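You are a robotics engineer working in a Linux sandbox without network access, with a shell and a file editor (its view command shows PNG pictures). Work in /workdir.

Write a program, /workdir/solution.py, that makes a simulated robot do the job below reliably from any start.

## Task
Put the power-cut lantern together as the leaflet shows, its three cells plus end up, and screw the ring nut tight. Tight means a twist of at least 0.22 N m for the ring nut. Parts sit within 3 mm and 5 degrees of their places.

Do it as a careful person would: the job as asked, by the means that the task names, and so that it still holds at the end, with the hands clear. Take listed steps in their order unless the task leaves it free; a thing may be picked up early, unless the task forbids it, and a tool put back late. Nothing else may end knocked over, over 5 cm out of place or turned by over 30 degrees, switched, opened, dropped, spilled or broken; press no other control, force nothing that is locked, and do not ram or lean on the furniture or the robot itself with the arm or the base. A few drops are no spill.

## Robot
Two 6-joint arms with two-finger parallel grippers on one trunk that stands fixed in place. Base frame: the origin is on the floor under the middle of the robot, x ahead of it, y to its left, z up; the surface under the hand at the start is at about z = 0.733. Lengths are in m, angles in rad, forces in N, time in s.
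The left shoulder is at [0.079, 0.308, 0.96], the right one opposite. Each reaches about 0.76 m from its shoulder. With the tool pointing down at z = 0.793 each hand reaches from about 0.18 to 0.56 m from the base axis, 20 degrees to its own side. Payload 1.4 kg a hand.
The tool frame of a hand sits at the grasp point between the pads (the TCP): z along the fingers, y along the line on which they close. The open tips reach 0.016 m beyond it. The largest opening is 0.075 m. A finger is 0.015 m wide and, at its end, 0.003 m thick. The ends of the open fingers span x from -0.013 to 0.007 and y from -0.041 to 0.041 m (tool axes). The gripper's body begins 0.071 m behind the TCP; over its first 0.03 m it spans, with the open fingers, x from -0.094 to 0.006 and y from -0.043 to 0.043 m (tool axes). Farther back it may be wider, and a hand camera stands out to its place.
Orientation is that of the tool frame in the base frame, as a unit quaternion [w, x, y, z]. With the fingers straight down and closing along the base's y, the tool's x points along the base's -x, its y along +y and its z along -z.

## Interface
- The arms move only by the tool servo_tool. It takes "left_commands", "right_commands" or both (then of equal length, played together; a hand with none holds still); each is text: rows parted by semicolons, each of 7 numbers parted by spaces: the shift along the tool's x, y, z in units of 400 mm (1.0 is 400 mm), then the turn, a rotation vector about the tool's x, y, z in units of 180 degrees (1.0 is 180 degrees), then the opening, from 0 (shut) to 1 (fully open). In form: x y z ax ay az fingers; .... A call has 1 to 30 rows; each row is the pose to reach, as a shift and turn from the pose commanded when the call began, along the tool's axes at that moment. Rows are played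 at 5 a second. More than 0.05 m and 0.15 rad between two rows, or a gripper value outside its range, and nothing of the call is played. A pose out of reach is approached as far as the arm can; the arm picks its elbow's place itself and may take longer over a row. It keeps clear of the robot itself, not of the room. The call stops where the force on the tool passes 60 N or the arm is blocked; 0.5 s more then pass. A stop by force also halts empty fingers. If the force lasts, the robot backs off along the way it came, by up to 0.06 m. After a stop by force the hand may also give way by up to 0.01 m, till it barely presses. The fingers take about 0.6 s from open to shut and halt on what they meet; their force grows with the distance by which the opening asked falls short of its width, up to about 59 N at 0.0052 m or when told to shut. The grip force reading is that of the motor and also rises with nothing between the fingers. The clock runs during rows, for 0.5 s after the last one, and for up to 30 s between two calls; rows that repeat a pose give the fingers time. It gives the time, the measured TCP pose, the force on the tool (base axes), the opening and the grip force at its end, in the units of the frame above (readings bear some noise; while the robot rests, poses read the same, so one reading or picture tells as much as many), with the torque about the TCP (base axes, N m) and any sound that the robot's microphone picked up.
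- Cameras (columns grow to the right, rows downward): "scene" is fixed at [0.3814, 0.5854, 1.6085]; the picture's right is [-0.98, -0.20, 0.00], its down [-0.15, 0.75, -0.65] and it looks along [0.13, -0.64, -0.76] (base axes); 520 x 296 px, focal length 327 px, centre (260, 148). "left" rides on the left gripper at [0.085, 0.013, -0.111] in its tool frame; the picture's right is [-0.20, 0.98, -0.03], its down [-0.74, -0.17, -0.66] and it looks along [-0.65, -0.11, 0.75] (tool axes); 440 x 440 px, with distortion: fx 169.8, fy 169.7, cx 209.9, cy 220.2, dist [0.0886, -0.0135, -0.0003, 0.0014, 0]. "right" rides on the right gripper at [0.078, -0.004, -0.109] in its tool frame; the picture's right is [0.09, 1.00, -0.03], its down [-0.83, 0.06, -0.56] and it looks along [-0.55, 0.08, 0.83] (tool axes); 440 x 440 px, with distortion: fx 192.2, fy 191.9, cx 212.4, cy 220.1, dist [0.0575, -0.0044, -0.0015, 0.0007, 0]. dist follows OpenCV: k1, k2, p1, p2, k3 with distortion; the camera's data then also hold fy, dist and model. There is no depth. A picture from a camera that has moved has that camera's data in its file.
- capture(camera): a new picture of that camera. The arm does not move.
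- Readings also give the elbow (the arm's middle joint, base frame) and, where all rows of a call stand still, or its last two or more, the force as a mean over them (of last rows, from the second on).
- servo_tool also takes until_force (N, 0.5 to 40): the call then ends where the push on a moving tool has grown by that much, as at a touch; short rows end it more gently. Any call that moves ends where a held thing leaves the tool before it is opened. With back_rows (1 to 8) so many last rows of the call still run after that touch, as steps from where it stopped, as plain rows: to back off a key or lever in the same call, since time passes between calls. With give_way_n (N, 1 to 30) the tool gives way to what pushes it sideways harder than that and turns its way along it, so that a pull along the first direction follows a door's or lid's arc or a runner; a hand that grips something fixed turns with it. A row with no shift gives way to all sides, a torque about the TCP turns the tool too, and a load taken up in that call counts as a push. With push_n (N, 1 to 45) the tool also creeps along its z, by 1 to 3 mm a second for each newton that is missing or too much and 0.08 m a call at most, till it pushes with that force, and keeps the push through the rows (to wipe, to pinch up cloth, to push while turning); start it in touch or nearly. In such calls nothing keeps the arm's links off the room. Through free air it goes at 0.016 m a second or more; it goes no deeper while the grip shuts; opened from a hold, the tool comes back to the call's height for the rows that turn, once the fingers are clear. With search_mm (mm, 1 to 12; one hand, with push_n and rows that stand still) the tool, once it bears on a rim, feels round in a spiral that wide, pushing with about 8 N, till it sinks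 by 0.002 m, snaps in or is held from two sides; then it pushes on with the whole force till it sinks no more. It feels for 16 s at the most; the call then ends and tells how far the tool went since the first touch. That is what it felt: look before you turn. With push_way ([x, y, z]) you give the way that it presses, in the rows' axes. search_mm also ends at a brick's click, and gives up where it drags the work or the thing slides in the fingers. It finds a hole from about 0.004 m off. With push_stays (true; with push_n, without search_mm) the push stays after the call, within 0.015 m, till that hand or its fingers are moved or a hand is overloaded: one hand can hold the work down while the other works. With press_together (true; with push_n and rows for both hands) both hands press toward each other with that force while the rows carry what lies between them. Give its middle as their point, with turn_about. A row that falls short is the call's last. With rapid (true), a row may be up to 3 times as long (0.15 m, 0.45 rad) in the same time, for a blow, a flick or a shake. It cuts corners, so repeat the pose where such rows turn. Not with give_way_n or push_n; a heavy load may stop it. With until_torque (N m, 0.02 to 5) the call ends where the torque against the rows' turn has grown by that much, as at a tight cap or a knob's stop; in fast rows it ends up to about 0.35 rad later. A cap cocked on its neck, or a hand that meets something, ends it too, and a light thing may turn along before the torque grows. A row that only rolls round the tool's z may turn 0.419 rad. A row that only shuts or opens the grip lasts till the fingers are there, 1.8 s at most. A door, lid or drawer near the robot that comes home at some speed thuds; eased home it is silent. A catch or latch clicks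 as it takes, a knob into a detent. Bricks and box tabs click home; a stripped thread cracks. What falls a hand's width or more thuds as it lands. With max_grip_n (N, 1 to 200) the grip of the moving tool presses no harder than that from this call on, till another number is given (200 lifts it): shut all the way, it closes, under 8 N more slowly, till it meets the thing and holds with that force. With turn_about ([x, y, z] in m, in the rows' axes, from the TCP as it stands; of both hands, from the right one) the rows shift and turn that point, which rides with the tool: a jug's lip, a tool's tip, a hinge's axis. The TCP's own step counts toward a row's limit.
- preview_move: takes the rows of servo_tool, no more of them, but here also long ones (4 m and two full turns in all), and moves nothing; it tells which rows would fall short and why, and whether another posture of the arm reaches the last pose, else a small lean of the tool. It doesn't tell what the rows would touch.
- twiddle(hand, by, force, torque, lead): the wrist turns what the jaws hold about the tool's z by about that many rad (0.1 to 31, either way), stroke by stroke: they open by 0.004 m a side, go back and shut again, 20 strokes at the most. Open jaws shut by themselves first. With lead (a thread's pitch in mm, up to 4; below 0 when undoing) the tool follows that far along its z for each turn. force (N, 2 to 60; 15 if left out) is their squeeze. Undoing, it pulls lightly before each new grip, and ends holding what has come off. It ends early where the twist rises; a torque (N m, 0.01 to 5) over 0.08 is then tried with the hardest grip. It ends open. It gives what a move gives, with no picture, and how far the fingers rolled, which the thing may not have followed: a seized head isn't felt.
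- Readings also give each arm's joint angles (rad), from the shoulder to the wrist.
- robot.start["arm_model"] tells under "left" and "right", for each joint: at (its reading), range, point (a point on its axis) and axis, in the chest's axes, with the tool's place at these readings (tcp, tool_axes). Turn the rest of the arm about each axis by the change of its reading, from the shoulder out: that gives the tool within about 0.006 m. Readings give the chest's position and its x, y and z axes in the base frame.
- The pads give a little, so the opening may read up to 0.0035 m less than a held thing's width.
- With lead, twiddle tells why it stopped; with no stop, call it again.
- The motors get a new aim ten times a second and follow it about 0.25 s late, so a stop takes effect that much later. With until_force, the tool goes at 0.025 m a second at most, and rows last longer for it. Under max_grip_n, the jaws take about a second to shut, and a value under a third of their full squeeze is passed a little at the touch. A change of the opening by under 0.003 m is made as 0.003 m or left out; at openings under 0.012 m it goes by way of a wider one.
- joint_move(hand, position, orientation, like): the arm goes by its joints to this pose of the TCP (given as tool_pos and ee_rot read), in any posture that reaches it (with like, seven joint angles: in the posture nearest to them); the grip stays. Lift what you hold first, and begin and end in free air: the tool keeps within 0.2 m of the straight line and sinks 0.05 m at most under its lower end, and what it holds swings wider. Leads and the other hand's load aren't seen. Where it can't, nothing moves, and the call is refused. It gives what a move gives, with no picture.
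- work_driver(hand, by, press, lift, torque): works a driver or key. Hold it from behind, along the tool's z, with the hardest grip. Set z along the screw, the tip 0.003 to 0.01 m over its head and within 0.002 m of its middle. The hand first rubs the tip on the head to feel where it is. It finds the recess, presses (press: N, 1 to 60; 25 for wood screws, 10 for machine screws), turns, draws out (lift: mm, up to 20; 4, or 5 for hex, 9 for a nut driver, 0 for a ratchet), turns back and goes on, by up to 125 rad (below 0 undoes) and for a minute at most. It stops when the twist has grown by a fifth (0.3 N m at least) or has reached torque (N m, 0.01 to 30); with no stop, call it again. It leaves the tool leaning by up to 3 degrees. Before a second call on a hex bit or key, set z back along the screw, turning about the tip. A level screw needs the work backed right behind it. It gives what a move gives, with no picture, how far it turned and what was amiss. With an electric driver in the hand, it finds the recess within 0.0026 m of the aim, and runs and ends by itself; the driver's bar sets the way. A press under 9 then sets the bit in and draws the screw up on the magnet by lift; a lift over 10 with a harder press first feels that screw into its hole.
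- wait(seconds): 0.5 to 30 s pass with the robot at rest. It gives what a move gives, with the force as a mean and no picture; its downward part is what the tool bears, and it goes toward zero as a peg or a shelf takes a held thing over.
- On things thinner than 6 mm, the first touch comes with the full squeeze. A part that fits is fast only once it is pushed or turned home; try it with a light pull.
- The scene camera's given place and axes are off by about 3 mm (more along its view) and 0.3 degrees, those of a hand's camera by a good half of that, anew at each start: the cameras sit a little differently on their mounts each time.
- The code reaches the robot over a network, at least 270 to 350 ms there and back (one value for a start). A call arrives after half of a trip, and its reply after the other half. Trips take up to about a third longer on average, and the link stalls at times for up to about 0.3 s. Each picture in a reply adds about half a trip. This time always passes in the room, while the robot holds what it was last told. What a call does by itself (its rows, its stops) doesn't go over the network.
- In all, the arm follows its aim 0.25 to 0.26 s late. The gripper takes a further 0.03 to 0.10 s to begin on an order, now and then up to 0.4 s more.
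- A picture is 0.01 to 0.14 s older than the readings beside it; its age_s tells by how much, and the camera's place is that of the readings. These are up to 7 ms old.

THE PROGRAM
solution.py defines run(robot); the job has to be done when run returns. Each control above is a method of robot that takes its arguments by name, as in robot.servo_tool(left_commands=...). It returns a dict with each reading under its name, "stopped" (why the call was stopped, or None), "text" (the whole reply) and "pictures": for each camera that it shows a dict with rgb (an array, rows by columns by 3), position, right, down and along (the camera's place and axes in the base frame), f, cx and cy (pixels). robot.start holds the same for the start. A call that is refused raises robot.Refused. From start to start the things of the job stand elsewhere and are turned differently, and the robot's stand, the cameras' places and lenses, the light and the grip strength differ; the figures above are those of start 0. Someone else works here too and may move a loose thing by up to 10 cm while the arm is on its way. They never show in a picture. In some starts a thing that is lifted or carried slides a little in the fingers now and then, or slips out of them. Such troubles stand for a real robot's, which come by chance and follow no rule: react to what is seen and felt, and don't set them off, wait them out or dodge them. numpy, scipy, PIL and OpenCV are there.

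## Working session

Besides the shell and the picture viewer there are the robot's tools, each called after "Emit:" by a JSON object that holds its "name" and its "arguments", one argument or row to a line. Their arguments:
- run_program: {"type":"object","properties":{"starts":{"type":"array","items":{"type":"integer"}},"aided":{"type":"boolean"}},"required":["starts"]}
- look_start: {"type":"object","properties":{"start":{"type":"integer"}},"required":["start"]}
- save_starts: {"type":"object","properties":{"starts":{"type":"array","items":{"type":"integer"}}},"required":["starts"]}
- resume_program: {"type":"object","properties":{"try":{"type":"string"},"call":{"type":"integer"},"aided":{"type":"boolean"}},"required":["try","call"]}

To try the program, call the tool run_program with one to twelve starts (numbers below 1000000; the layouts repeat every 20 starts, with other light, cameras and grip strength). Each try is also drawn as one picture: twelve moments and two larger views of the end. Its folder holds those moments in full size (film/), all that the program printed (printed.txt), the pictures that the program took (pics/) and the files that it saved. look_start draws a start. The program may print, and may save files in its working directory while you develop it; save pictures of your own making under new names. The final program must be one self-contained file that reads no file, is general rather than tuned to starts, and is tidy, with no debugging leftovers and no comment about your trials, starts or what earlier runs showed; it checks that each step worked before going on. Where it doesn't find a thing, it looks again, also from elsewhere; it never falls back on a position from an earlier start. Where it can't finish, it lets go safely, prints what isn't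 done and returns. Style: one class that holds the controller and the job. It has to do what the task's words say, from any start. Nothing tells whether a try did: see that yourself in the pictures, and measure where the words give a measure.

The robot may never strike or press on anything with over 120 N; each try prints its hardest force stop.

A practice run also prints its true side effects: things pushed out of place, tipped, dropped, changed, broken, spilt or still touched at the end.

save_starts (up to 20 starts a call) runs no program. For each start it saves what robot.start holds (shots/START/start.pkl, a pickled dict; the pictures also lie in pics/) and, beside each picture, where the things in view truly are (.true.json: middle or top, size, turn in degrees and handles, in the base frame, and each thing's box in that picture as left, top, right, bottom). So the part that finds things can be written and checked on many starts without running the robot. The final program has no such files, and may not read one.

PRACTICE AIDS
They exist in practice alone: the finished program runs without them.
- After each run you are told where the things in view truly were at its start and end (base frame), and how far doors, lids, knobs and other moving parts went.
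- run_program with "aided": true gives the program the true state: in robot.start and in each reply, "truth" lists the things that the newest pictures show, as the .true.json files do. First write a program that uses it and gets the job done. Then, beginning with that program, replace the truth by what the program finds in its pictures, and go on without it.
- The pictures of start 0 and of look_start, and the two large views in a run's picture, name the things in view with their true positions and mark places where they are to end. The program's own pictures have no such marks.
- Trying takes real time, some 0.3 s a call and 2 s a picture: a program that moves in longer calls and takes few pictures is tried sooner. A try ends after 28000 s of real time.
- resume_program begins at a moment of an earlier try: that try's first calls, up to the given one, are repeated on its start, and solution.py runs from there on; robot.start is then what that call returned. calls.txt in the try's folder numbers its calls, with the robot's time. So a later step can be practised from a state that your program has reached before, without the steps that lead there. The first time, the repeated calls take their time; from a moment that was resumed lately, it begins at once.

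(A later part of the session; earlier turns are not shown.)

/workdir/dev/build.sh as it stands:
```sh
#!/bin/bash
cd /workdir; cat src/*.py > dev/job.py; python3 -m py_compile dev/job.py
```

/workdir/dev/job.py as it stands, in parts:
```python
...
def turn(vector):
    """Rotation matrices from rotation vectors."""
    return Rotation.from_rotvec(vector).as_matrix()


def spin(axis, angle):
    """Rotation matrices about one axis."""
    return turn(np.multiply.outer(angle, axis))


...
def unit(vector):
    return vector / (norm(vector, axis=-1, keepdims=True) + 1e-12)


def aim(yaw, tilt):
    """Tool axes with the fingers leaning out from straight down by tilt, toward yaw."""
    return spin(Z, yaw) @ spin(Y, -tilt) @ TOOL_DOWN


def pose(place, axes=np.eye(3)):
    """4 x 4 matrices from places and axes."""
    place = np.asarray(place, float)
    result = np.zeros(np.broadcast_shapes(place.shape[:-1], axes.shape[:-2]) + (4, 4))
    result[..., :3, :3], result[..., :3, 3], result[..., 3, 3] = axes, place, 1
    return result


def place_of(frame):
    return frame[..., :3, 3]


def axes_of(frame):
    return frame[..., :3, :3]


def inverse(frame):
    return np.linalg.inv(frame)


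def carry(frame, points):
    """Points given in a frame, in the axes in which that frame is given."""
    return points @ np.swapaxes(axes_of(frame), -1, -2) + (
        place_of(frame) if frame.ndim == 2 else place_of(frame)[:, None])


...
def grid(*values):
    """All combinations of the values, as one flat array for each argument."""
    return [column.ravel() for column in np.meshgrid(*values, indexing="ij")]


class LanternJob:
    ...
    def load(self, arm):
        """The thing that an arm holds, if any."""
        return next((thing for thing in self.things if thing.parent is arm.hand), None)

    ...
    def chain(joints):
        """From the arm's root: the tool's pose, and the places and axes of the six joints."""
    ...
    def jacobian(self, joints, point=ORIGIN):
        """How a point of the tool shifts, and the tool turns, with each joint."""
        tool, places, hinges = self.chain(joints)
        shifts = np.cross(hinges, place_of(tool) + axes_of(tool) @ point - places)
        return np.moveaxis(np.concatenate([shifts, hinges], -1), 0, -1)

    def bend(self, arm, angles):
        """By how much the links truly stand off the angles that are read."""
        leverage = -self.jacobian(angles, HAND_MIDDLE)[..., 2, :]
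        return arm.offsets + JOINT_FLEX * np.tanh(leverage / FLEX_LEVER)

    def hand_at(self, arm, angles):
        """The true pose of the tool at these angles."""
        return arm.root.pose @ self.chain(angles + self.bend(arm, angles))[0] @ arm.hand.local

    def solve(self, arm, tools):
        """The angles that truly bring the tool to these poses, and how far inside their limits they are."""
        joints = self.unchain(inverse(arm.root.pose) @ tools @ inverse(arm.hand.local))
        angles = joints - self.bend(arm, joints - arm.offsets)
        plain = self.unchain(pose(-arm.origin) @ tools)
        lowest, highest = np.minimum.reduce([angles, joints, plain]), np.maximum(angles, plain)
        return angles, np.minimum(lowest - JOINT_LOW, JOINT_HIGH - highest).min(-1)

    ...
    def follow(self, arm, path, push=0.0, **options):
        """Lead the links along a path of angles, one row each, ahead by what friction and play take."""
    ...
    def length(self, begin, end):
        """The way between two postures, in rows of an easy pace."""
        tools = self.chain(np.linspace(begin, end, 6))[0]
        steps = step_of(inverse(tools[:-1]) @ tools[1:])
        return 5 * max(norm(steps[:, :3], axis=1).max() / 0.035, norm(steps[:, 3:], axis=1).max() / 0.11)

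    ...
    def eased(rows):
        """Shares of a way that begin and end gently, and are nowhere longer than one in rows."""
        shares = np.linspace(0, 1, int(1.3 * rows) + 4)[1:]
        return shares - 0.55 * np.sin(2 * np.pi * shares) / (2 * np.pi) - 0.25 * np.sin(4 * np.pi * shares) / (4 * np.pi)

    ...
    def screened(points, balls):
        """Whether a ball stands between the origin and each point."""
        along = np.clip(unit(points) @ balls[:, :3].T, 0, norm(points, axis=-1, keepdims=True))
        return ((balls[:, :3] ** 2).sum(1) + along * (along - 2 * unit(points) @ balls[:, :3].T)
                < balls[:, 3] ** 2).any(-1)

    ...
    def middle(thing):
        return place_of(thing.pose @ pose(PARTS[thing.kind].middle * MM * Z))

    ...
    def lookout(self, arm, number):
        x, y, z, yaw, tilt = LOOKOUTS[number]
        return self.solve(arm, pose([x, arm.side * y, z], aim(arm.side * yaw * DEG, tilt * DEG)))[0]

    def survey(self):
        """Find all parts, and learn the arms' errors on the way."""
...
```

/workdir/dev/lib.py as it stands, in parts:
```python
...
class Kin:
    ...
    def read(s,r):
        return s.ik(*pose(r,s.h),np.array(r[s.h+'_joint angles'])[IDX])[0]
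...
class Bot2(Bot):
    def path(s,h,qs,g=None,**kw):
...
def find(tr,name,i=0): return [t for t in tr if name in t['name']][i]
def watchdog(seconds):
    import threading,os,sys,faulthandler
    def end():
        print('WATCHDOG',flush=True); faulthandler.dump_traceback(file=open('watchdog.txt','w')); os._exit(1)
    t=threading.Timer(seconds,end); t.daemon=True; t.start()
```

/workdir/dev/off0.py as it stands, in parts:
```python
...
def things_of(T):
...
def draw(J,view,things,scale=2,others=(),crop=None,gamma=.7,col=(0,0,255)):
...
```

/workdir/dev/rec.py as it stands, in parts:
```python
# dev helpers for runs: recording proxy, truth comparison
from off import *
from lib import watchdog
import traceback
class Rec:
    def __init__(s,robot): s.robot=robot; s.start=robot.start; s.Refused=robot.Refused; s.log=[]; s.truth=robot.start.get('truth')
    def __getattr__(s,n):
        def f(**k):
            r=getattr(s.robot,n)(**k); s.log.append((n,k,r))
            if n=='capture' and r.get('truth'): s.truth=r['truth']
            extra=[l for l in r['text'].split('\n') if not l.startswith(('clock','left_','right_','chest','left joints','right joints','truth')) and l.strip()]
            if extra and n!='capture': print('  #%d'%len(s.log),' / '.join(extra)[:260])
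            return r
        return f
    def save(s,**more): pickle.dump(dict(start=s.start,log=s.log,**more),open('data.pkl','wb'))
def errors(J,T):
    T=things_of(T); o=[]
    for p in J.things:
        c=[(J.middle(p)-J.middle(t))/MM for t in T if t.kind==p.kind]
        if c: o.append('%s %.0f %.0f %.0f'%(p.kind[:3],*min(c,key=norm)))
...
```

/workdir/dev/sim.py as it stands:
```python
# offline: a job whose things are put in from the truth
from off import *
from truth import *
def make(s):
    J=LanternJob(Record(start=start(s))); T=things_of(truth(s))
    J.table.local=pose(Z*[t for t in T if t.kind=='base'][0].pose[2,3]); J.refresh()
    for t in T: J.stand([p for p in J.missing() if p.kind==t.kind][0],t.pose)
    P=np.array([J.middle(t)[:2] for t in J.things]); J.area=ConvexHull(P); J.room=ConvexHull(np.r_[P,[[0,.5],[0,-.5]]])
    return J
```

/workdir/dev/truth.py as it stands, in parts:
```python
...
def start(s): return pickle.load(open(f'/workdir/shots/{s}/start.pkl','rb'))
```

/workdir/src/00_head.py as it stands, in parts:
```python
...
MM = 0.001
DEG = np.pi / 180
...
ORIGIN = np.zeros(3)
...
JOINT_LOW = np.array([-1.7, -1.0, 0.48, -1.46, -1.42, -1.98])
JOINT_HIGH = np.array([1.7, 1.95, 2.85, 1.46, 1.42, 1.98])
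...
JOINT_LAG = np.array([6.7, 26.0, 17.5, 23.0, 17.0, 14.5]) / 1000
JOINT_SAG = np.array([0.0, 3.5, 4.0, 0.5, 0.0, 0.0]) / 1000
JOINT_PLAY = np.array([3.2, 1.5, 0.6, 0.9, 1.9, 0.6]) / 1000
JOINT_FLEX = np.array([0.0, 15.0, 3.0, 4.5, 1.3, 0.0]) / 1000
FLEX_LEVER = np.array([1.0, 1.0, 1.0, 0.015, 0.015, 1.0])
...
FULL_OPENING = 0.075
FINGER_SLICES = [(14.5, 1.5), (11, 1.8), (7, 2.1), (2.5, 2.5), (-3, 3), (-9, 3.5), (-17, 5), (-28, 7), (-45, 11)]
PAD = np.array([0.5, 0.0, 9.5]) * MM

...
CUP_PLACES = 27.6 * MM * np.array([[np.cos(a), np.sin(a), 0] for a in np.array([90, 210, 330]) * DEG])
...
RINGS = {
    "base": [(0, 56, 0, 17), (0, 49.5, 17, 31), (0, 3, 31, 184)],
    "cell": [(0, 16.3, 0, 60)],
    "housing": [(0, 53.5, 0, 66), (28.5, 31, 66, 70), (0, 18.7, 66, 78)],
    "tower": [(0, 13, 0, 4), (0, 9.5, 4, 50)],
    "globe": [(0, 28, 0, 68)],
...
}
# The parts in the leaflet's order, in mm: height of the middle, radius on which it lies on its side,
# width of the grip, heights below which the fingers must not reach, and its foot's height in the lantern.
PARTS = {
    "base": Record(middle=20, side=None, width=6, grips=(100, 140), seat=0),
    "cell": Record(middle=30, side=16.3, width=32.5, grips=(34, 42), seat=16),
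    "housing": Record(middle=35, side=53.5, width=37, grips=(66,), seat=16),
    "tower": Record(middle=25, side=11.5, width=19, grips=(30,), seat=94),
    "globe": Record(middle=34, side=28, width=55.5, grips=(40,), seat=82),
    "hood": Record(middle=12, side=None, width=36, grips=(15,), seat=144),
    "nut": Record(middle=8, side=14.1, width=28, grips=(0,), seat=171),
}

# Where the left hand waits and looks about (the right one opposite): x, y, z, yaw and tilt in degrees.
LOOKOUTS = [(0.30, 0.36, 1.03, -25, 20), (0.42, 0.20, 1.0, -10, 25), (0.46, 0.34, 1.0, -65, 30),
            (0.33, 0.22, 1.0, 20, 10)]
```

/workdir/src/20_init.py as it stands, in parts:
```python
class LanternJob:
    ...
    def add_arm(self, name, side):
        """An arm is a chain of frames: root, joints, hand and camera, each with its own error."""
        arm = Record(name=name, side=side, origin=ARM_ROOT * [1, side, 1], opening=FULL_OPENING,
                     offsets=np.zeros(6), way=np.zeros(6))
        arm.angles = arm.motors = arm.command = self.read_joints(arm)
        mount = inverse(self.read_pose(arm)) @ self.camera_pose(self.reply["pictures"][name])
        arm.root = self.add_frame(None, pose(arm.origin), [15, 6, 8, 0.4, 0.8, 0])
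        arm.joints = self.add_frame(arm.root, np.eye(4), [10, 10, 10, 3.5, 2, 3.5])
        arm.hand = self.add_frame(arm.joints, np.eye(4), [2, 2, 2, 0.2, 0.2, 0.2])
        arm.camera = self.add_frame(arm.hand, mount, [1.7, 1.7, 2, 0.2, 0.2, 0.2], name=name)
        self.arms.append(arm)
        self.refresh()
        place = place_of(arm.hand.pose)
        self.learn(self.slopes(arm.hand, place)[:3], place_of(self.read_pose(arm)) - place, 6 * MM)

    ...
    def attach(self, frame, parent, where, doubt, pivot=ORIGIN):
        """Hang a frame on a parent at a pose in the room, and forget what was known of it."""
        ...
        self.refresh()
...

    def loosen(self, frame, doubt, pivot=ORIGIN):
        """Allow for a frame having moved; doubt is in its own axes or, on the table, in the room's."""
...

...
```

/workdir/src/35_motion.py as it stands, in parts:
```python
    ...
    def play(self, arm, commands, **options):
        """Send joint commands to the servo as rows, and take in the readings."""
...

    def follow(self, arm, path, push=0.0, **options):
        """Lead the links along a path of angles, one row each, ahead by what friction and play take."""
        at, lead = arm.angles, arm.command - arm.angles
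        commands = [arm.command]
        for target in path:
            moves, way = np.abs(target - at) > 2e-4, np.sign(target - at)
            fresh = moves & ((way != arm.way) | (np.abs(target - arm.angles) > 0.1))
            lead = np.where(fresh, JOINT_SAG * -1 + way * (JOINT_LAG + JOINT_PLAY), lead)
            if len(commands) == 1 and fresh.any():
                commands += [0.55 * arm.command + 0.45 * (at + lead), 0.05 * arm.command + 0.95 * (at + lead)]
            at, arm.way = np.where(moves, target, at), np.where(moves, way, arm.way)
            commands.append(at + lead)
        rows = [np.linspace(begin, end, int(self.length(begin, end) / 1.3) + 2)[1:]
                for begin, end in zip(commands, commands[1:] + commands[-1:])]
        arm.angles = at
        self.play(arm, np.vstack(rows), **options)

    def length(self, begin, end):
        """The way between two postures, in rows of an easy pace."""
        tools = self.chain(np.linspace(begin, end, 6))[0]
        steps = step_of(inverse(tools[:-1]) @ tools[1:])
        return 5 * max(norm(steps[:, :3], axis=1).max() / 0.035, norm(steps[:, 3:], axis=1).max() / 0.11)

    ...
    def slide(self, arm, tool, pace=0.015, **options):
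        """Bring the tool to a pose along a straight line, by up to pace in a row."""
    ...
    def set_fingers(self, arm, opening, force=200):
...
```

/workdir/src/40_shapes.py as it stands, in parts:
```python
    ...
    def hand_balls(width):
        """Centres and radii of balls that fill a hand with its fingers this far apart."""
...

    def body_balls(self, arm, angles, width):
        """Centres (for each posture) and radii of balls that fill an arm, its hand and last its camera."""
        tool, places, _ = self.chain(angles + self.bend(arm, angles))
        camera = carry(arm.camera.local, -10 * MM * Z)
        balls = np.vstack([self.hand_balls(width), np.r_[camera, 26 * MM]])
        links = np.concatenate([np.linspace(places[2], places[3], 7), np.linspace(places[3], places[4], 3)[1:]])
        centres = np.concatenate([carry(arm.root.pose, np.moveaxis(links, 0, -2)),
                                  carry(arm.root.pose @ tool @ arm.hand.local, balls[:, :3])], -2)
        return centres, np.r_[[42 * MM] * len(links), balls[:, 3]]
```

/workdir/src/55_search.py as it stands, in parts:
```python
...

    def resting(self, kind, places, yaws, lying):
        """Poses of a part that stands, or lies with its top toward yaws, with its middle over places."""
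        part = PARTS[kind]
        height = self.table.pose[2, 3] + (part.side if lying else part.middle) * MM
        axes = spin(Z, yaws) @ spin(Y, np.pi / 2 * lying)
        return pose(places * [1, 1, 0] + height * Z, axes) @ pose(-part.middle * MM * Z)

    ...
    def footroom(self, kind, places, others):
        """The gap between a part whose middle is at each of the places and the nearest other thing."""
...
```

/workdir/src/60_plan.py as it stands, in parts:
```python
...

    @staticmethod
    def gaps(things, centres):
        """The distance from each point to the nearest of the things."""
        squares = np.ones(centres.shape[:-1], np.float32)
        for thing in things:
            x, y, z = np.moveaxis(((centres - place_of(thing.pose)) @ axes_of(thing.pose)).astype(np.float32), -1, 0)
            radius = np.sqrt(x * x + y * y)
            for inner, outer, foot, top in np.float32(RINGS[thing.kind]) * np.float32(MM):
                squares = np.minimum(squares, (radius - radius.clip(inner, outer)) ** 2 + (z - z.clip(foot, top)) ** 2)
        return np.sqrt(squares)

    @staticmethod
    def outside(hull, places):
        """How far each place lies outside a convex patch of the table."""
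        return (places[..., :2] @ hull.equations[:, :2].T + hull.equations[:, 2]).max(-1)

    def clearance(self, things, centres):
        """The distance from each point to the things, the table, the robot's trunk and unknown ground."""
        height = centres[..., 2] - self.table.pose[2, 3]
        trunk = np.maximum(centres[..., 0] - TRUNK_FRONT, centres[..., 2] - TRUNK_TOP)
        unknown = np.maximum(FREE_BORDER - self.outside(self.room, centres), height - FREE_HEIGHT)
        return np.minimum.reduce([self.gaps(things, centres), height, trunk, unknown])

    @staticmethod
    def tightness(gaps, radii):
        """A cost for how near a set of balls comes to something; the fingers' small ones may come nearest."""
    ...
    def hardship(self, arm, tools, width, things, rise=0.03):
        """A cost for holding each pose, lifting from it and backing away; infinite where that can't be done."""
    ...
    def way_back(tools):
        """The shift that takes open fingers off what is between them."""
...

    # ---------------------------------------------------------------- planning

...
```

```bash
cd /workdir; python3 - <<'E'
p='/workdir/src/60_plan.py'; s=open(p).read()
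s=s[:s.index("    # ---------------------------------------------------------------- planning")]
s+='''    def crowding(self, arm, path, avoid=()):
        """The least gap that an arm and its load keep at each posture, also to the other arm in its postures."""
        centres, radii = self.body_balls(arm, path, max(arm.opening, self.width(arm)), True)
        gaps = self.clearance([thing for thing in self.things if thing.parent is not arm.hand], centres)
        other = self.other(arm)
        for angles in (other.angles, *avoid):
            balls, sizes = self.body_balls(other, angles, FULL_OPENING)
            fingers = carry(self.hand_at(other, angles), FINGER_BALL[:3])
            for ball, size in [*zip(balls[sizes > 0.02], sizes[sizes > 0.02]), (fingers, FINGER_BALL[3])]:
                gaps = np.minimum(gaps, norm(centres - ball, axis=-1) - size - 0.02)
        return (gaps - radii).min(-1)

    def detours(self, arm, angles):
        """A posture, and some above it or drawn in from it."""
        tool = self.hand_at(arm, angles)
        up, inward = grid([0.04, 0.1, 0.18, 0.28], [0, 0.12])
        shifts = np.outer(up, Z) + np.outer(inward, unit((arm.origin - place_of(tool)) * [1, 1, 0]))
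        return [angles, *np.clip(self.solve(arm, pose(shifts) @ tool)[0], JOINT_LOW + 0.1, JOINT_HIGH - 0.1)]

    def travel(self, arm, goal):
        """Go to a posture by the shortest way that keeps well clear of everything."""
        def stretch(begin, end):
            rows = self.length(begin, end)
            gaps = self.crowding(arm, np.linspace(begin, end, int(2.5 * rows) + 2))
            return rows * np.mean(1 + (np.maximum(0.035 - gaps, 0) / 0.012) ** 3) + 1000 * (gaps.min() < least)

        least = min(0.003, self.crowding(arm, np.array([arm.angles, goal])).min() - 0.003)
        firsts = [(stretch(arm.angles, via), via) for via in self.detours(arm, arm.angles)]
        lasts = [(stretch(via, goal), via) for via in self.detours(arm, goal)]
        ways = [(a + b + self.length(first, last), a + b, first, last) for a, first in firsts for b, last in lasts]
        best, corners = 1000, None
        for bound, ends, first, last in sorted(ways, key=lambda way: way[0]):
            if bound < best and (cost := ends + stretch(first, last)) < best:
                best, corners = cost, [arm.angles, first, last, goal]
        if corners is None:
            raise RuntimeError(f"the {arm.name} arm finds no free way")
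        self.follow(arm, np.vstack([begin + np.outer(self.eased(self.length(begin, end)), end - begin)
                                    for begin, end in zip(corners, corners[1:]) if begin is not end]))

    # ---------------------------------------------------------------- planning

    @staticmethod
    def grasps(kind, angles):
        """Poses of the tool in a part's axes, with the fingers at these angles to its axis."""
        height = PARTS[kind].floor + 2.5 + 6.5 * (np.abs(np.sin(angles)) + np.abs(np.cos(angles)))
        return pose(np.multiply.outer(height * MM, Z), aim(0, angles)) @ pose(-PAD)

    @staticmethod
    def gape(kind, seated=False):
        """How far the fingers open around a part."""
        return min(FULL_OPENING, (PARTS[kind].width + (10 if seated and kind == "cell" else 22)) * MM)

    def others(self, part):
        """The things that are neither this part nor carried along by it."""
        return [thing for thing in self.things if part not in (thing, thing.parent)]

    def holds(self, part, where, seated=False, things=None):
        """For each arm and each angle of the fingers to the part: the least cost of holding it there, and the grasp."""
        angles, spins = grid(GRASP_ANGLES, np.arange(0, 360, 15) * DEG)
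        up = axes_of(where)[2]
        if abs(up[2]) < 0.7:
            spins = spins + np.arctan2(up[1], up[0])
        grasps = pose(ORIGIN, spin(Z, spins)) @ self.grasps(part.kind, angles)
        tools, width = where @ grasps, self.gape(part.kind, seated)
        balls = self.hand_balls(width)
        own = self.gaps([Record(kind=part.kind, pose=np.eye(4))], carry(self.grasps(part.kind, GRASP_ANGLES), balls[:, :3]))
        own = np.repeat(self.tightness(own, balls[:, 3]), len(angles) // len(GRASP_ANGLES))
        some = (np.abs(tools[:, 2, 1]) < 0.2) & (tools[:, 2, 2] < 0.05) & np.isfinite(own)
        costs = np.full((2, len(tools)), np.inf)
        for number, arm in enumerate(self.arms):
            costs[number, some] = own[some] + self.hardship(
                arm, tools[some], width, self.others(part) if things is None else things, self.rise(part.kind, seated))
        costs = costs.reshape(2, len(GRASP_ANGLES), -1)
        return costs.min(2), grasps.reshape(len(GRASP_ANGLES), -1, 4, 4)[np.arange(len(GRASP_ANGLES)), costs.argmin(2)]

    @staticmethod
    def rise(kind, seated):
        """From how high a part comes straight down."""
        return (PARTS[kind].rise if seated else 35) * MM

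    def seats(self, part):
        """The free poses for a part in the lantern."""
        seats = self.base.pose @ pose((CUP_PLACES if part.kind == "cell" else ORIGIN[None]) + PARTS[part.kind].seat * MM * Z)
        return [seat for seat in seats if not any(
            thing.kind == part.kind and norm(place_of(thing.pose) - place_of(seat)) < 0.02 for thing in self.others(part))]

    def free_spots(self, part, spacing=0.05):
        """Places among the parts, and so surely on the table, with room for this one."""
        spots = np.transpose(grid(np.arange(0.26, 0.66, spacing), np.arange(-0.4, 0.41, spacing), [0]))
        return spots[(self.outside(self.area, spots) < 0.01) & (self.footroom(part.kind, spots, self.others(part)) > 0.025)]

    def rests(self, part):
        """Poses on the table in which a part may be put down on its way, to be gripped anew."""
        spots = self.free_spots(part)
        poses = list(self.resting(part.kind, spots, 0, 0))
        if part.pose[2, 2] < 0.7 and PARTS[part.kind].side:
            which, yaws = grid(np.argsort(spots[:, 0] - 0.3 * np.abs(spots[:, 1]))[:8], np.arange(0, 360, 30) * DEG)
            poses += list(self.resting(part.kind, spots[which], yaws, 1))
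        return poses

    def route(self, part, goals, seated):
        """The first leg of the best way to bring a part to one of the goals, if need be in stages."""
        costs, grasps = self.holds(part, part.pose)
        stages, tables = list(goals), [self.holds(part, goal, seated)[0] for goal in goals]
        togo = np.zeros(len(goals))
        if np.isfinite(costs.min()) and (costs + np.min(tables, 0)).min() > STAGE_COST + 4:
            stages += self.rests(part)
            tables += [self.holds(part, rest)[0] for rest in stages[len(goals):]]
            togo = np.r_[togo, np.full(len(stages) - len(goals), np.inf)]
            for _ in range(3):
                onward = (tables + togo[:, None, None]).min(0)
                togo = np.minimum(togo, (tables + onward).min((1, 2)) + STAGE_COST)
        totals = costs + tables + togo[:, None, None]
        stage, side, angle = np.unravel_index(totals.argmin(), totals.shape)
        return Record(cost=totals.min(), part=part, arm=self.arms[side], grasp=grasps[side, angle],
                      goal=stages[stage], last=stage < len(goals))

'''
open(p,'w').write(s)

p='/workdir/src/00_head.py'; s=open(p).read()
a=s.index("# The parts in the leaflet's order"); b=s.index("# Where the left hand waits")
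s=s[:a]+'''# The parts in the leaflet's order, in mm: height of the middle, radius on which it lies on its side,
# width of the grip and the floor above which the fingers stay; then its foot's height in the lantern,
# from how far above that it comes down, and the gates: how far above it has a narrow way in to find.
PARTS = {
    "base": Record(middle=20, side=None, width=6, floor=130, seat=0, rise=35, gates=()),
    "cell": Record(middle=30, side=16.3, width=32.5, floor=37, seat=16, rise=80, gates=(15,)),
    "housing": Record(middle=35, side=53.5, width=37, floor=66, seat=16, rise=190, gates=(108, 9)),
    "tower": Record(middle=25, side=11.5, width=19, floor=25, seat=94, rise=115, gates=(90,)),
    "globe": Record(middle=34, side=28, width=55.5, floor=40, seat=82, rise=125, gates=(4,)),
    "hood": Record(middle=12, side=None, width=36, floor=15, seat=144, rise=65, gates=(40, 6)),
    "nut": Record(middle=8, side=14.1, width=28, floor=-1, seat=171, rise=40, gates=(13,)),
}
GRASP_ANGLES = np.arange(-180, 180, 5) * DEG
STAGE_COST = 4.0

'''+s[b:]
s=s.replace("PAD = np","FINGER_BALL = np.array([-25, 0, -35, 68]) * MM\nPAD = np")
open(p,'w').write(s)

p='/workdir/src/40_shapes.py'; s=open(p).read()
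a=s.index("    def body_balls")
s=s[:a]+'''    @staticmethod
    def part_balls(kind):
        """Centres and radii of balls that line a part's outside."""
        balls = []
        for _, outer, foot, top in RINGS[kind]:
            size = min(outer, (top - foot) / 2, 12)
            angles, heights = grid(np.linspace(0, 2 * np.pi, int((outer - size) / 3) + 1, endpoint=False),
                                   np.linspace(foot + size, top - size, int((top - foot) / 25) + 1))
            balls.append(np.c_[(outer - size) * np.cos(angles), (outer - size) * np.sin(angles), heights,
                               size + 0 * angles])
        return np.vstack(balls) * MM

    def body_balls(self, arm, angles, width, loaded=False):
        """Centres (for each posture) and radii of balls that fill an arm, its hand and camera, and its load."""
        tool, places, _ = self.chain(angles + self.bend(arm, angles))
        balls = np.vstack([self.hand_balls(width), np.r_[carry(arm.camera.local, -10 * MM * Z), 26 * MM]])
        if loaded and (load := self.load(arm)):
            lining = self.part_balls(load.kind)
            balls = np.vstack([balls, np.c_[carry(load.local, lining[:, :3]), lining[:, 3]]])
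        links = np.concatenate([np.linspace(places[2], places[3], 7), np.linspace(places[3], places[4], 3)[1:]])
        centres = np.concatenate([carry(arm.root.pose, np.moveaxis(links, 0, -2)),
                                  carry(arm.root.pose @ tool @ arm.hand.local, balls[:, :3])], -2)
        return centres, np.r_[[42 * MM] * len(links), balls[:, 3]]

'''
open(p,'w').write(s)
p='/workdir/src/55_search.py'; s=open(p).read()
a=s.index("    def resting"); b=s.index("    @staticmethod\n    def middle")
s=s[:a]+'''    def resting(self, kind, places, yaws, quarters):
        """Poses of a part with its middle over places, tipped toward yaws by so many quarter turns."""
        part = PARTS[kind]
        height = self.table.pose[2, 3] + (part.middle, part.side, RINGS[kind][-1][3] - part.middle)[quarters] * MM
        axes = spin(Z, yaws) @ spin(Y, np.pi / 2 * quarters)
        return pose(places * [1, 1, 0] + height * Z, axes) @ pose(-part.middle * MM * Z)

'''+s[b:]
open(p,'w').write(s)
E
dev/build.sh; cd dev; cat > t9.py <<'E'
from sim import *
for s in range(20):
    J=make(s); t=time.time(); o=''
    for p in J.parts:
        c=J.holds(p,p.pose)[0]; i=np.unravel_index(c.argmin(),c.shape); o+='%s %4.1f(%s%d) '%(p.kind[:3],c.min(),'LR'[i[0]],round(GRASP_ANGLES[i[1]]/DEG))
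        if not np.isfinite(c.min()): o+='[alone %.1f] '%J.holds(p,p.pose,things=[])[0].min()
    S=J.free_spots(J.base,.02); r=np.sort([norm((S-a.origin)[:,:2],axis=1) for a in J.arms],0); k=(np.maximum(r[0]-.42,0)+np.maximum(r[1]-.6,0)).argmin()
    print(s,o,len(S),r[:,k],'%.1fs'%(time.time()-t))
E
python3 t9.py
```

```text
0 bas  0.6(L65) cel  0.7(R25) cel  0.6(R30) cel  0.6(L30) hou  inf(L-180) [alone inf] tow  0.6(L10) glo  0.7(R15) hoo  0.9(R30) nut  0.9(L90)  46 [0.43 0.48] 0.3s
1 bas  0.6(L70) cel  0.6(L25) cel  0.6(L15) cel  0.7(L30) hou  inf(L-180) [alone inf] tow  0.8(L40) glo  0.6(R30) hoo  inf(L-180) [alone inf] nut  1.1(L130)  84 [0.4  0.61] 0.2s
2 bas  0.6(R65) cel  0.7(L10) cel  0.7(R-10) cel  0.7(R30) hou  inf(L-180) [alone inf] tow  0.6(L30) glo  0.7(L15) hoo  0.9(R25) nut  0.8(R-90)  57 [0.29 0.55] 0.3s
3 bas  0.6(R65) cel  0.6(R15) cel  0.6(R20) cel  0.6(R30) hou  inf(L-180) [alone inf] tow  0.8(R45) glo  0.7(L30) hoo  1.2(R40) nut  0.9(R100)  16 [0.46 0.72] 0.2s
4 bas  0.7(R45) cel  0.6(R35) cel  0.6(R20) cel  0.6(R5) hou  inf(L-180) [alone inf] tow  0.6(L35) glo  0.8(L0) hoo  0.9(R30) nut  0.9(R120)  27 [0.4  0.43] 0.3s
5 bas  0.9(R-40) cel  0.6(R20) cel  0.7(R20) cel  0.6(L30) hou  inf(L-180) [alone inf] tow  0.6(L15) glo  0.7(R10) hoo  1.0(R20) nut  1.1(R-85)  18 [0.34 0.53] 0.3s
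6 bas  0.6(L65) cel  0.6(L30) cel  0.6(L25) cel  0.6(R10) hou  inf(L-180) [alone inf] tow  0.7(R25) glo  0.8(L40) hoo  1.0(R25) nut  0.8(R95)  70 [0.36 0.59] 0.3s
7 bas  0.6(R65) cel  0.6(L35) cel  0.6(L5) cel  0.6(R20) hou  inf(L-180) [alone inf] tow  0.6(L25) glo  0.7(R35) hoo  1.8(R50) nut  inf(L-180) [alone 1.4]  102 [0.39 0.5 ] 0.2s
8 bas  0.6(L65) cel  0.8(L40) cel  0.7(R40) cel  0.7(L15) hou  inf(L-180) [alone inf] tow  0.6(R30) glo  1.2(L55) hoo  1.8(R45) nut  0.8(R105)  64 [0.43 0.55] 0.2s
9 bas  0.7(R65) cel  0.6(R30) cel  0.7(R35) cel  0.6(L20) hou  inf(L-180) [alone inf] tow  0.6(R25) glo  0.7(L30) hoo  inf(L-180) [alone inf] nut  1.1(R-105)  54 [0.56 0.58] 0.3s
10 bas  0.7(L55) cel  0.6(R25) cel  0.6(R25) cel  0.7(R40) hou  inf(L-180) [alone inf] tow  0.7(L10) glo  0.7(L5) hoo  1.7(R40) nut  1.2(R-80)  33 [0.45 0.57] 0.3s
11 bas  0.7(R60) cel  0.6(R25) cel  0.7(R20) cel  0.6(L30) hou  inf(L-180) [alone inf] tow  0.7(L25) glo  0.7(R25) hoo  inf(L-180) [alone inf] nut  0.8(R90)  22 [0.59 0.61] 0.2s
12 bas  0.7(R45) cel  0.6(L20) cel  0.6(L20) cel  0.6(L35) hou  inf(L-180) [alone inf] tow  0.9(R-40) glo  0.7(L10) hoo  0.9(R5) nut  0.9(R105)  105 [0.3  0.43] 0.3s
13 bas  0.7(R45) cel  0.7(L20) cel  0.7(R25) cel  0.6(R15) hou  inf(L-180) [alone inf] tow  0.6(R30) glo  0.7(L30) hoo  0.9(R25) nut  1.1(R105)  19 [0.54 0.6 ] 0.3s
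14 bas  0.6(L65) cel  0.6(L35) cel  0.7(L25) cel  0.6(R15) hou  inf(L-180) [alone inf] tow  0.7(L20) glo  0.7(R10) hoo  1.0(R25) nut  1.1(R100)  30 [0.41 0.47] 0.3s
15 bas  0.6(R70) cel  0.6(R15) cel  0.6(L25) cel  0.6(R30) hou  inf(L-180) [alone inf] tow  0.7(L15) glo  0.8(R25) hoo  1.0(R20) nut  3.0(R-65)  40 [0.49 0.64] 0.2s
16 bas  0.6(R65) cel  0.8(R20) cel  0.8(L30) cel  0.7(L30) hou  inf(L-180) [alone inf] tow  0.6(L15) glo  0.7(R35) hoo  1.9(L50) nut  0.8(R105)  58 [0.41 0.58] 0.2s
17 bas  0.6(R65) cel  0.7(R40) cel  0.6(L15) cel  inf(L-180) [alone 1.2] hou  inf(L-180) [alone inf] tow  0.6(L25) glo  0.7(L25) hoo  0.9(R25) nut  0.9(R95)  1 [0.5  0.66] 0.2s
18 bas  0.6(R70) cel  0.6(R35) cel  0.6(R30) cel  0.6(L25) hou  inf(L-180) [alone inf] tow  0.6(R25) glo  0.7(R20) hoo  1.5(R40) nut  0.9(R-85)  52 [0.52 0.58] 0.2s
19 bas  0.7(L65) cel  0.8(L10) cel  0.8(L20) cel  0.6(L20) hou  inf(L-180) [alone inf] tow  0.8(L40) glo  0.6(L30) hoo  inf(L-180) [alone inf] nut  0.8(L-90)  30 [0.53 0.65] 0.2s
```

```bash
cd /workdir; ls src; python3 - <<'E'
p='/workdir/src/00_head.py'; s=open(p).read()
a=s.index("# The parts in the leaflet's order"); b=s.index("GRASP_ANGLES")
s=s[:a]+'''# The parts in the leaflet's order, in mm: height of the middle and radius on which it lies on its side;
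# width of the grip, of the open fingers around it, and the floor above which they stay; its foot's height
# in the lantern, from how far above that it comes down, and how far above it has a narrow gate to pass.
PARTS = {
    "base": Record(middle=20, side=None, width=6, gape=36, floor=130, seat=0, rise=35, gates=()),
    "cell": Record(middle=30, side=16.3, width=32.5, gape=55, floor=37, seat=16, rise=80, gates=(15,)),
    "housing": Record(middle=35, side=53.5, width=37, gape=49, floor=66, seat=16, rise=190, gates=(108, 9)),
    "tower": Record(middle=25, side=11.5, width=19, gape=41, floor=25, seat=94, rise=115, gates=(90,)),
    "globe": Record(middle=34, side=28, width=55.5, gape=75, floor=40, seat=82, rise=125, gates=(4,)),
    "hood": Record(middle=12, side=None, width=36, gape=58, floor=15, seat=144, rise=65, gates=(40, 6)),
    "nut": Record(middle=8, side=14.1, width=28, gape=50, floor=-1, seat=171, rise=40, gates=(13,)),
}
'''+s[b:]
s=s.replace("JOINT_FLEX = ","JOINT_GIVE = 1 / np.array([80, 80, 80, 10, 10, 10])\nJOINT_FLEX = ")
open(p,'w').write(s)
p='/workdir/src/60_plan.py'; s=open(p).read()
s=s.replace('''min(FULL_OPENING, (PARTS[kind].width + (10 if seated and kind == "cell" else 22)) * MM)''','''(PARTS[kind].width + 10 if seated else PARTS[kind].gape) * MM''')
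open(p,'w').write(s)

p='/workdir/src/35_motion.py'; s=open(p).read()
a=s.index("    def follow"); b=s.index("    def length")
s=s[:a]+'''    def bearing(self, arm, angles):
        """By how much each joint yields to a newton of weight at the fingers."""
        return JOINT_GIVE * self.jacobian(angles + arm.offsets, PAD)[..., 2, :]

    def follow(self, arm, path, lift=None, **options):
        """Lead the links along a path of angles, one row each, ahead by what friction, play and the load take."""
        at, lead = arm.angles, arm.command - arm.angles - arm.lift * self.bearing(arm, arm.angles)
        arm.lift = arm.lift if lift is None else lift
        commands = [arm.command]
        for target, borne in zip(path, arm.lift * self.bearing(arm, path)):
            way = np.sign(target - at)
            moves = np.abs(target - at) > np.where(way == arm.way, 0, 0.002)
            fresh = moves & ((way != arm.way) | (np.abs(target - arm.angles) > 0.1))
            lead = np.where(fresh, way * (JOINT_LAG + JOINT_PLAY) - JOINT_SAG, lead)
            if len(commands) == 1 and fresh.any():
                commands += list(arm.command + np.outer([0.45, 0.95], at + lead + borne - arm.command))
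            at, arm.way = np.where(moves, target, at), np.where(moves, way, arm.way)
            commands.append(at + lead + borne)
        rows = [np.linspace(begin, end, int(self.length(begin, end) / 1.3) + 2)[1:]
                for begin, end in zip(commands, commands[1:] + commands[-1:])]
        arm.angles = at
        self.play(arm, np.vstack(rows), **options)

    def weigh(self, arm):
        """After a move through free air: learn the load's weight from how far the joints have yielded."""
        bearing = self.bearing(arm, arm.angles)
        miss = arm.command - arm.motors + JOINT_SAG - arm.way * JOINT_LAG - arm.lift * bearing
        arm.lift += 0.7 * (bearing @ miss) / (bearing @ bearing + 0.003 ** 2)

'''+s[b:]
open(p,'w').write(s)
p='/workdir/src/20_init.py'; s=open(p).read()
s=s.replace("offsets=np.zeros(6), way=np.zeros(6))","offsets=np.zeros(6), way=np.zeros(6), lift=0.0)")
open(p,'w').write(s)
E
cat > src/70_handle.py <<'E'
    # ---------------------------------------------------------------- handling

    def park(self, arm):
        if np.abs(arm.angles - self.lookout(arm, 0)).max() > 0.1:
            self.travel(arm, self.lookout(arm, 0))

    def settle(self, arm, tool, within):
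        """Bring the fingers to a pose, by small steps once near, as the joints stick and slip."""
        for _ in range(4):
            miss = carry(tool, PAD) - carry(arm.hand.pose, PAD)
            if norm(miss * [1, 1, 0.6]) < within:
                break
            self.slide(arm, tool, 0.008)

    def pick(self, arm, part, grasp):
        """Grip a part and lift it."""
        self.park(self.other(arm))
        arm.opening = self.gape(part.kind)
        tool = part.pose @ grasp
        self.travel(arm, self.solve(arm, pose(self.way_back(tool)) @ tool)[0])
        self.look(arm.camera)
        self.slide(arm, pose(self.way_back(tool) / 4) @ part.pose @ grasp)
        self.look(arm.camera)
        self.settle(arm, part.pose @ grasp, 1.5 * MM)
        self.set_fingers(arm, 0, GRIP_FORCE)
        if not -5 < self.width(arm) / MM - PARTS[part.kind].width < 2:
            raise RuntimeError(f"the grip on the {part.kind} reads {self.width(arm) / MM:.0f} mm")
        pinch = carry(grasp, PAD)
        aside = carry(inverse(arm.hand.pose) @ part.pose, pinch)[1] * arm.hand.pose[:3, 1]
        self.attach(part, arm.hand, pose(-aside) @ part.pose, [1, 1, 0.7, 1, 1, 1], pinch)
        self.slide(arm, pose(0.04 * Z) @ arm.hand.pose)
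        self.weigh(arm)
        self.look(arm.camera)

    def watch(self, worker, point):
        """Bring the other hand to where its camera sees the work from the side."""
        arm = self.other(worker)
        x, y, up, yaw, tilt = self.random.uniform([0.25, -0.55, 0.12, -2, 0.3], [0.75, 0.55, 0.36, 2, 1.3], (4000, 5)).T
        tools = pose(np.c_[x, y, self.table.pose[2, 3] + up], aim(yaw, tilt))
        angles, slack = self.solve(arm, tools)
        eyes = tools @ arm.camera.local
        sights = place_of(eyes) - point
        blind = unit((place_of(worker.camera.pose) - point) * [1, 1, 0])
        merits = norm(np.cross(unit(sights), blind), axis=1) ** 2 / np.maximum(norm(sights, axis=1), 0.2) * (slack > 0.1)
        marks = np.vstack([point + 0.03 * np.eye(3), point - 0.03 * np.eye(3), carry(self.base.pose, 2 * CUP_PLACES)])
        seen = carry(inverse(eyes), marks)
        merits *= (norm(seen[..., :2], axis=2) < seen[..., 2]).all(1)
        some = np.argsort(-merits)[:min(400, np.count_nonzero(merits))]
        merits[some] *= self.crowding(arm, angles[some]) > 0.03
        for number in some:
            balls = np.vstack([np.c_[self.body_balls(each, posture, self.width(each))]
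                               for each, posture in ((worker, worker.angles), (arm, angles[number]))])
            eye = place_of(eyes[number])
            merits[number] *= 1 - self.screened(marks - eye, balls - np.r_[eye, -3 * MM]).mean()
        if len(some) and merits[some].max() > 0:
            self.travel(arm, angles[some[merits[some].argmax()]])

    def over(self, part, goal, height):
        """The pose of the tool that holds a part in line with a goal, so high above it."""
        righted = turn(np.cross(part.pose[:3, 2], goal[:3, 2])) @ axes_of(part.pose)
        return pose(place_of(goal) + height * Z, righted) @ inverse(part.local)

    def bring(self, arm, part, goal, seated):
        """Carry a part over a goal, turned as suits the arm."""
        tools = goal @ pose(ORIGIN, spin(Z, np.arange(0, 360, 5) * DEG)) @ inverse(part.local)
        rise = self.rise(part.kind, seated)
        costs = self.hardship(arm, tools, self.gape(part.kind, seated), self.others(part), rise) + 5 * tools[:, 2, 1] ** 2
        if not np.isfinite(costs.min()):
            raise RuntimeError(f"the {part.kind} can't be put down as it is held")
        self.travel(arm, self.solve(arm, pose(rise * Z) @ tools[costs.argmin()])[0])
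        self.weigh(arm)
        self.loosen(part, [1, 1, 1, 1, 1, 1], carry(inverse(part.local), PAD))
        self.look(arm.camera)

    def release(self, arm, part, onto):
        """Open the fingers and back away."""
        self.set_fingers(arm, self.gape(part.kind, onto is self.base))
        self.attach(part, onto, part.pose, [1, 1, 2, 1, 1, 1])
        self.slide(arm, pose(self.way_back(arm.hand.pose)) @ arm.hand.pose, lift=0)
        self.look(arm.camera)

    def insert(self, arm, part, seat):
        """Lower a part into its seat, which is given in the base's axes."""
        def height():
            return place_of(inverse(self.base.pose @ seat) @ part.pose)[2]

        self.bring(arm, part, self.base.pose @ seat, True)
        self.watch(arm, carry(self.base.pose @ seat, PARTS[part.kind].gates[0] * MM * Z))
        watcher = self.other(arm)
        self.look(watcher.camera)
        for gate in np.array(PARTS[part.kind].gates) * MM:
            for attempt in range(6):
                self.slide(arm, self.over(part, self.base.pose @ seat, gate + 6 * MM))
                self.loosen(part, [0.5, 0.5, 0.5, 0.5, 0.5, 0.5], carry(inverse(part.local), PAD))
                self.loosen(self.base, [1, 1, 0, 0, 0, 1])
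                self.look(arm.camera)
                self.look(watcher.camera)
                self.settle(arm, self.over(part, self.base.pose @ seat, gate + 4 * MM), 1.2 * MM)
                self.slide(arm, self.over(part, self.base.pose @ seat, gate - 9 * MM), 0.003)
                if height() < gate - 3 * MM:
                    break
            else:
                raise RuntimeError(f"the {part.kind} doesn't go in")
        self.slide(arm, self.over(part, self.base.pose @ seat, -3 * MM), 0.005)
        self.look(watcher.camera)
        self.release(arm, part, self.base)
        self.look(watcher.camera)

E
sed -i 's/^STAGE_COST = 4.0/STAGE_COST = 4.0\nGRIP_FORCE = 30/' src/00_head.py
cat >> dev/rec.py <<'E'
class Dev(LanternJob):
    """logs every look and move to log.txt"""
    def __init__(s,R):
        s.f=open('log.txt','w',buffering=1); s.seatnow=None; super().__init__(R)
    def say(s,*a): print('#%d t%.0f'%(len(s.robot.log),s.reply['clock']),*a,file=s.f)
    def rel(s):
        if s.seatnow is None: return ''
        p,seat=s.seatnow; M=inverse(s.base.pose@seat)@p.pose; d=axes_of(s.base.pose)@place_of(M)/MM; t=(p.pose[:2,2]-s.base.pose[:2,2])/DEG
        return ' rel %.1f %.1f %.1f tilt %.1f %.1f'%(*d,*t)
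    def insert(s,arm,part,seat):
        s.seatnow=(part,seat); s.say('INSERT',part.kind,arm.name)
        try: return super().insert(arm,part,seat)
        finally: s.seatnow=None
    def pick(s,arm,part,grasp):
        s.say('PICK',part.kind,arm.name,'angle %.0f'%(np.arccos(-grasp[2,2])/DEG)); return super().pick(arm,part,grasp)
    def follow(s,arm,path,*a,**k):
        try: super().follow(arm,path,*a,**k)
        finally: s.say(arm.name[0],sys._getframe(1).f_code.co_name,sys._getframe(2).f_code.co_name,'miss %.1f %.1f %.1f'%tuple((carry(arm.hand.pose,PAD)-carry(s.hand_at(arm,path[-1]),PAD))/MM),'lift %.2f w %.1f'%(arm.lift,s.width(arm)/MM),'F',s.reply[arm.name+'_wrist_force'],s.rel(),s.reply.get('heard') or '')
    def look(s,camera,*a,**k):
        b=camera.pose; v=super().look(camera,*a,**k); n=len(s.robot.log)
        cv2.imwrite('v%03d.jpg'%n,draw(s,v,s.things)); T=things_of(s.robot.log[-1][2].get('truth') or []); o=''
        if s.seatnow:
            p,seat=s.seatnow; B=[t for t in T if t.kind=='base']; P=[t for t in T if t.kind==p.kind]
            if B and P: o=' true %.0f %.0f %.0f'%tuple((min((t.pose[:3,3] for t in P),key=lambda q:norm(q-p.pose[:3,3]))-B[0].pose[:3,3]-axes_of(s.base.pose)@place_of(seat))/MM)
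        s.say('look',camera.name,'fix %.1f %.1f %.1f'%tuple((carry(camera.pose,.14*Z)-carry(b,.14*Z))/MM),s.rel(),o); return v
E
cat > solution.py <<'E'
import sys; sys.path.insert(0,'/workdir/dev')
from rec import *
def run(robot):
    watchdog(1500); R=Rec(robot); J=Dev(R)
    try:
        J.survey(); print(errors(J,R.start['truth']))
        P=np.array([J.middle(t)[:2] for t in J.things]); J.area=ConvexHull(P); J.room=ConvexHull(np.r_[P,[[0,.5],[0,-.5]]])
        for p in J.parts[1:-1]:
            leg=J.route(p,J.seats(p),True); print(p.kind,leg.cost,leg.last)
            if not(leg.last and leg.cost<99): break
            seat=inverse(J.base.pose)@leg.goal
            J.pick(leg.arm,p,leg.grasp); J.insert(leg.arm,p,seat)
    except Exception: traceback.print_exc(file=sys.stdout)
    R.save()
E
dev/build.sh; cd dev; cat > t9.py <<'E'
from sim import *
for s in range(20):
    J=make(s); t=time.time(); o=''
    for p in J.parts[1:]:
        l=J.route(p,J.seats(p),True); o+='%s %4.1f%s%s '%(p.kind[:3],l.cost,l.arm.name[0],' ' if l.last else '*')
        J.attach(p,J.base,l.goal if l.last else J.seats(p)[0],0)
    print('%2d'%s,o,'%.1fs'%(time.time()-t))
E
python3 t9.py
```

```text
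00_head.py
10_math.py
20_init.py
30_kin.py
35_motion.py
40_shapes.py
50_vision.py
55_search.py
58_look.py
60_plan.py
 0 cel  2.3r  cel  2.2r  cel  infl  hou  5.1l  tow  1.9r  glo  2.0r  hoo  2.3r  nut  2.7l   1.1s
 1 cel  2.1l  cel  infl  cel  infl  hou  5.6l  tow  infl  glo  3.1l  hoo  infl  nut  8.2l*  4.4s
 2 cel  2.2r  cel  2.2l  cel  infl  hou  5.0l  tow  2.0l  glo  2.0r  hoo  2.4r  nut  2.9l   1.6s
 3 cel  2.1r  cel  3.3l  cel  infl  hou  5.1r  tow  2.3r  glo  2.1r  hoo  2.9r  nut  4.0r   0.8s
 4 cel  2.1r  cel  2.2l  cel  infl  hou  5.0r  tow  2.0r  glo  2.1r  hoo  2.4r  nut  8.4r*  3.6s
 5 cel  2.4r  cel  2.5r  cel  2.9r  hou  5.5r  tow  2.1r  glo  2.1r  hoo  2.4r  nut  infl   0.5s
 6 cel  2.1l  cel  2.3l  cel  2.6r  hou  5.1l  tow  2.1r  glo  2.2l  hoo  2.3r  nut  3.4r   0.5s
 7 cel  2.0l  cel  2.0r  cel  4.3l  hou  5.1l  tow  1.9l  glo  2.0r  hoo  2.5r  nut  infl   0.4s
 8 cel  2.0l  cel  2.2r  cel  2.5l  hou  5.2l  tow  1.9r  glo  2.4l  hoo  2.8r  nut  2.8r   0.4s
 9 cel  2.1r  cel  9.5r* cel  4.5l  hou  5.2r  tow  2.9r  glo  2.9r  hoo  infl  nut  2.8r   0.9s
10 cel  2.0r  cel  3.3l  cel  infl  hou  5.1l  tow  2.2l  glo  2.2l  hoo  8.6r* nut  2.9r   2.2s
11 cel  2.0r  cel  3.1l  cel  3.8r  hou  5.2l  tow  2.1r  glo  2.1r  hoo  infl  nut  2.7r   0.4s
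12 cel  2.2l  cel  2.3r  cel  3.8l  hou  5.1l  tow  2.3l  glo  2.1r  hoo  2.4l  nut  4.6r   0.6s
13 cel  2.4r  cel  3.6r  cel  3.4r  hou  5.3l  tow  1.9r  glo  2.0r  hoo  2.3r  nut  5.3r   0.4s
14 cel  2.0l  cel  3.1r  cel  infl  hou  5.0r  tow  2.0r  glo  2.0l  hoo  2.4r  nut  2.7r   1.2s
15 cel  2.1r  cel  2.1l  cel  infl  hou  5.2r  tow  2.2r  glo  2.3r  hoo  2.9r  nut  8.6r*  3.4s
16 cel  2.1r  cel  2.1l  cel  infl  hou  5.1l  tow  2.0l  glo  2.0r  hoo  3.0r  nut  3.2r   0.8s
17 cel  2.0r  cel  3.7l  cel  infl  hou  5.2r  tow  3.6l  glo  2.0r  hoo  2.3r  nut  3.0r   0.4s
18 cel  2.4r  cel  3.7r  cel  infl  hou  6.6l  tow  infl  glo  3.4r  hoo  infl  nut  3.3r   2.1s
19 cel  2.8l  cel  3.6l  cel  infl  hou  5.2l  tow  2.3l  glo  2.3l  hoo  infl  nut  3.1l   0.7s
```

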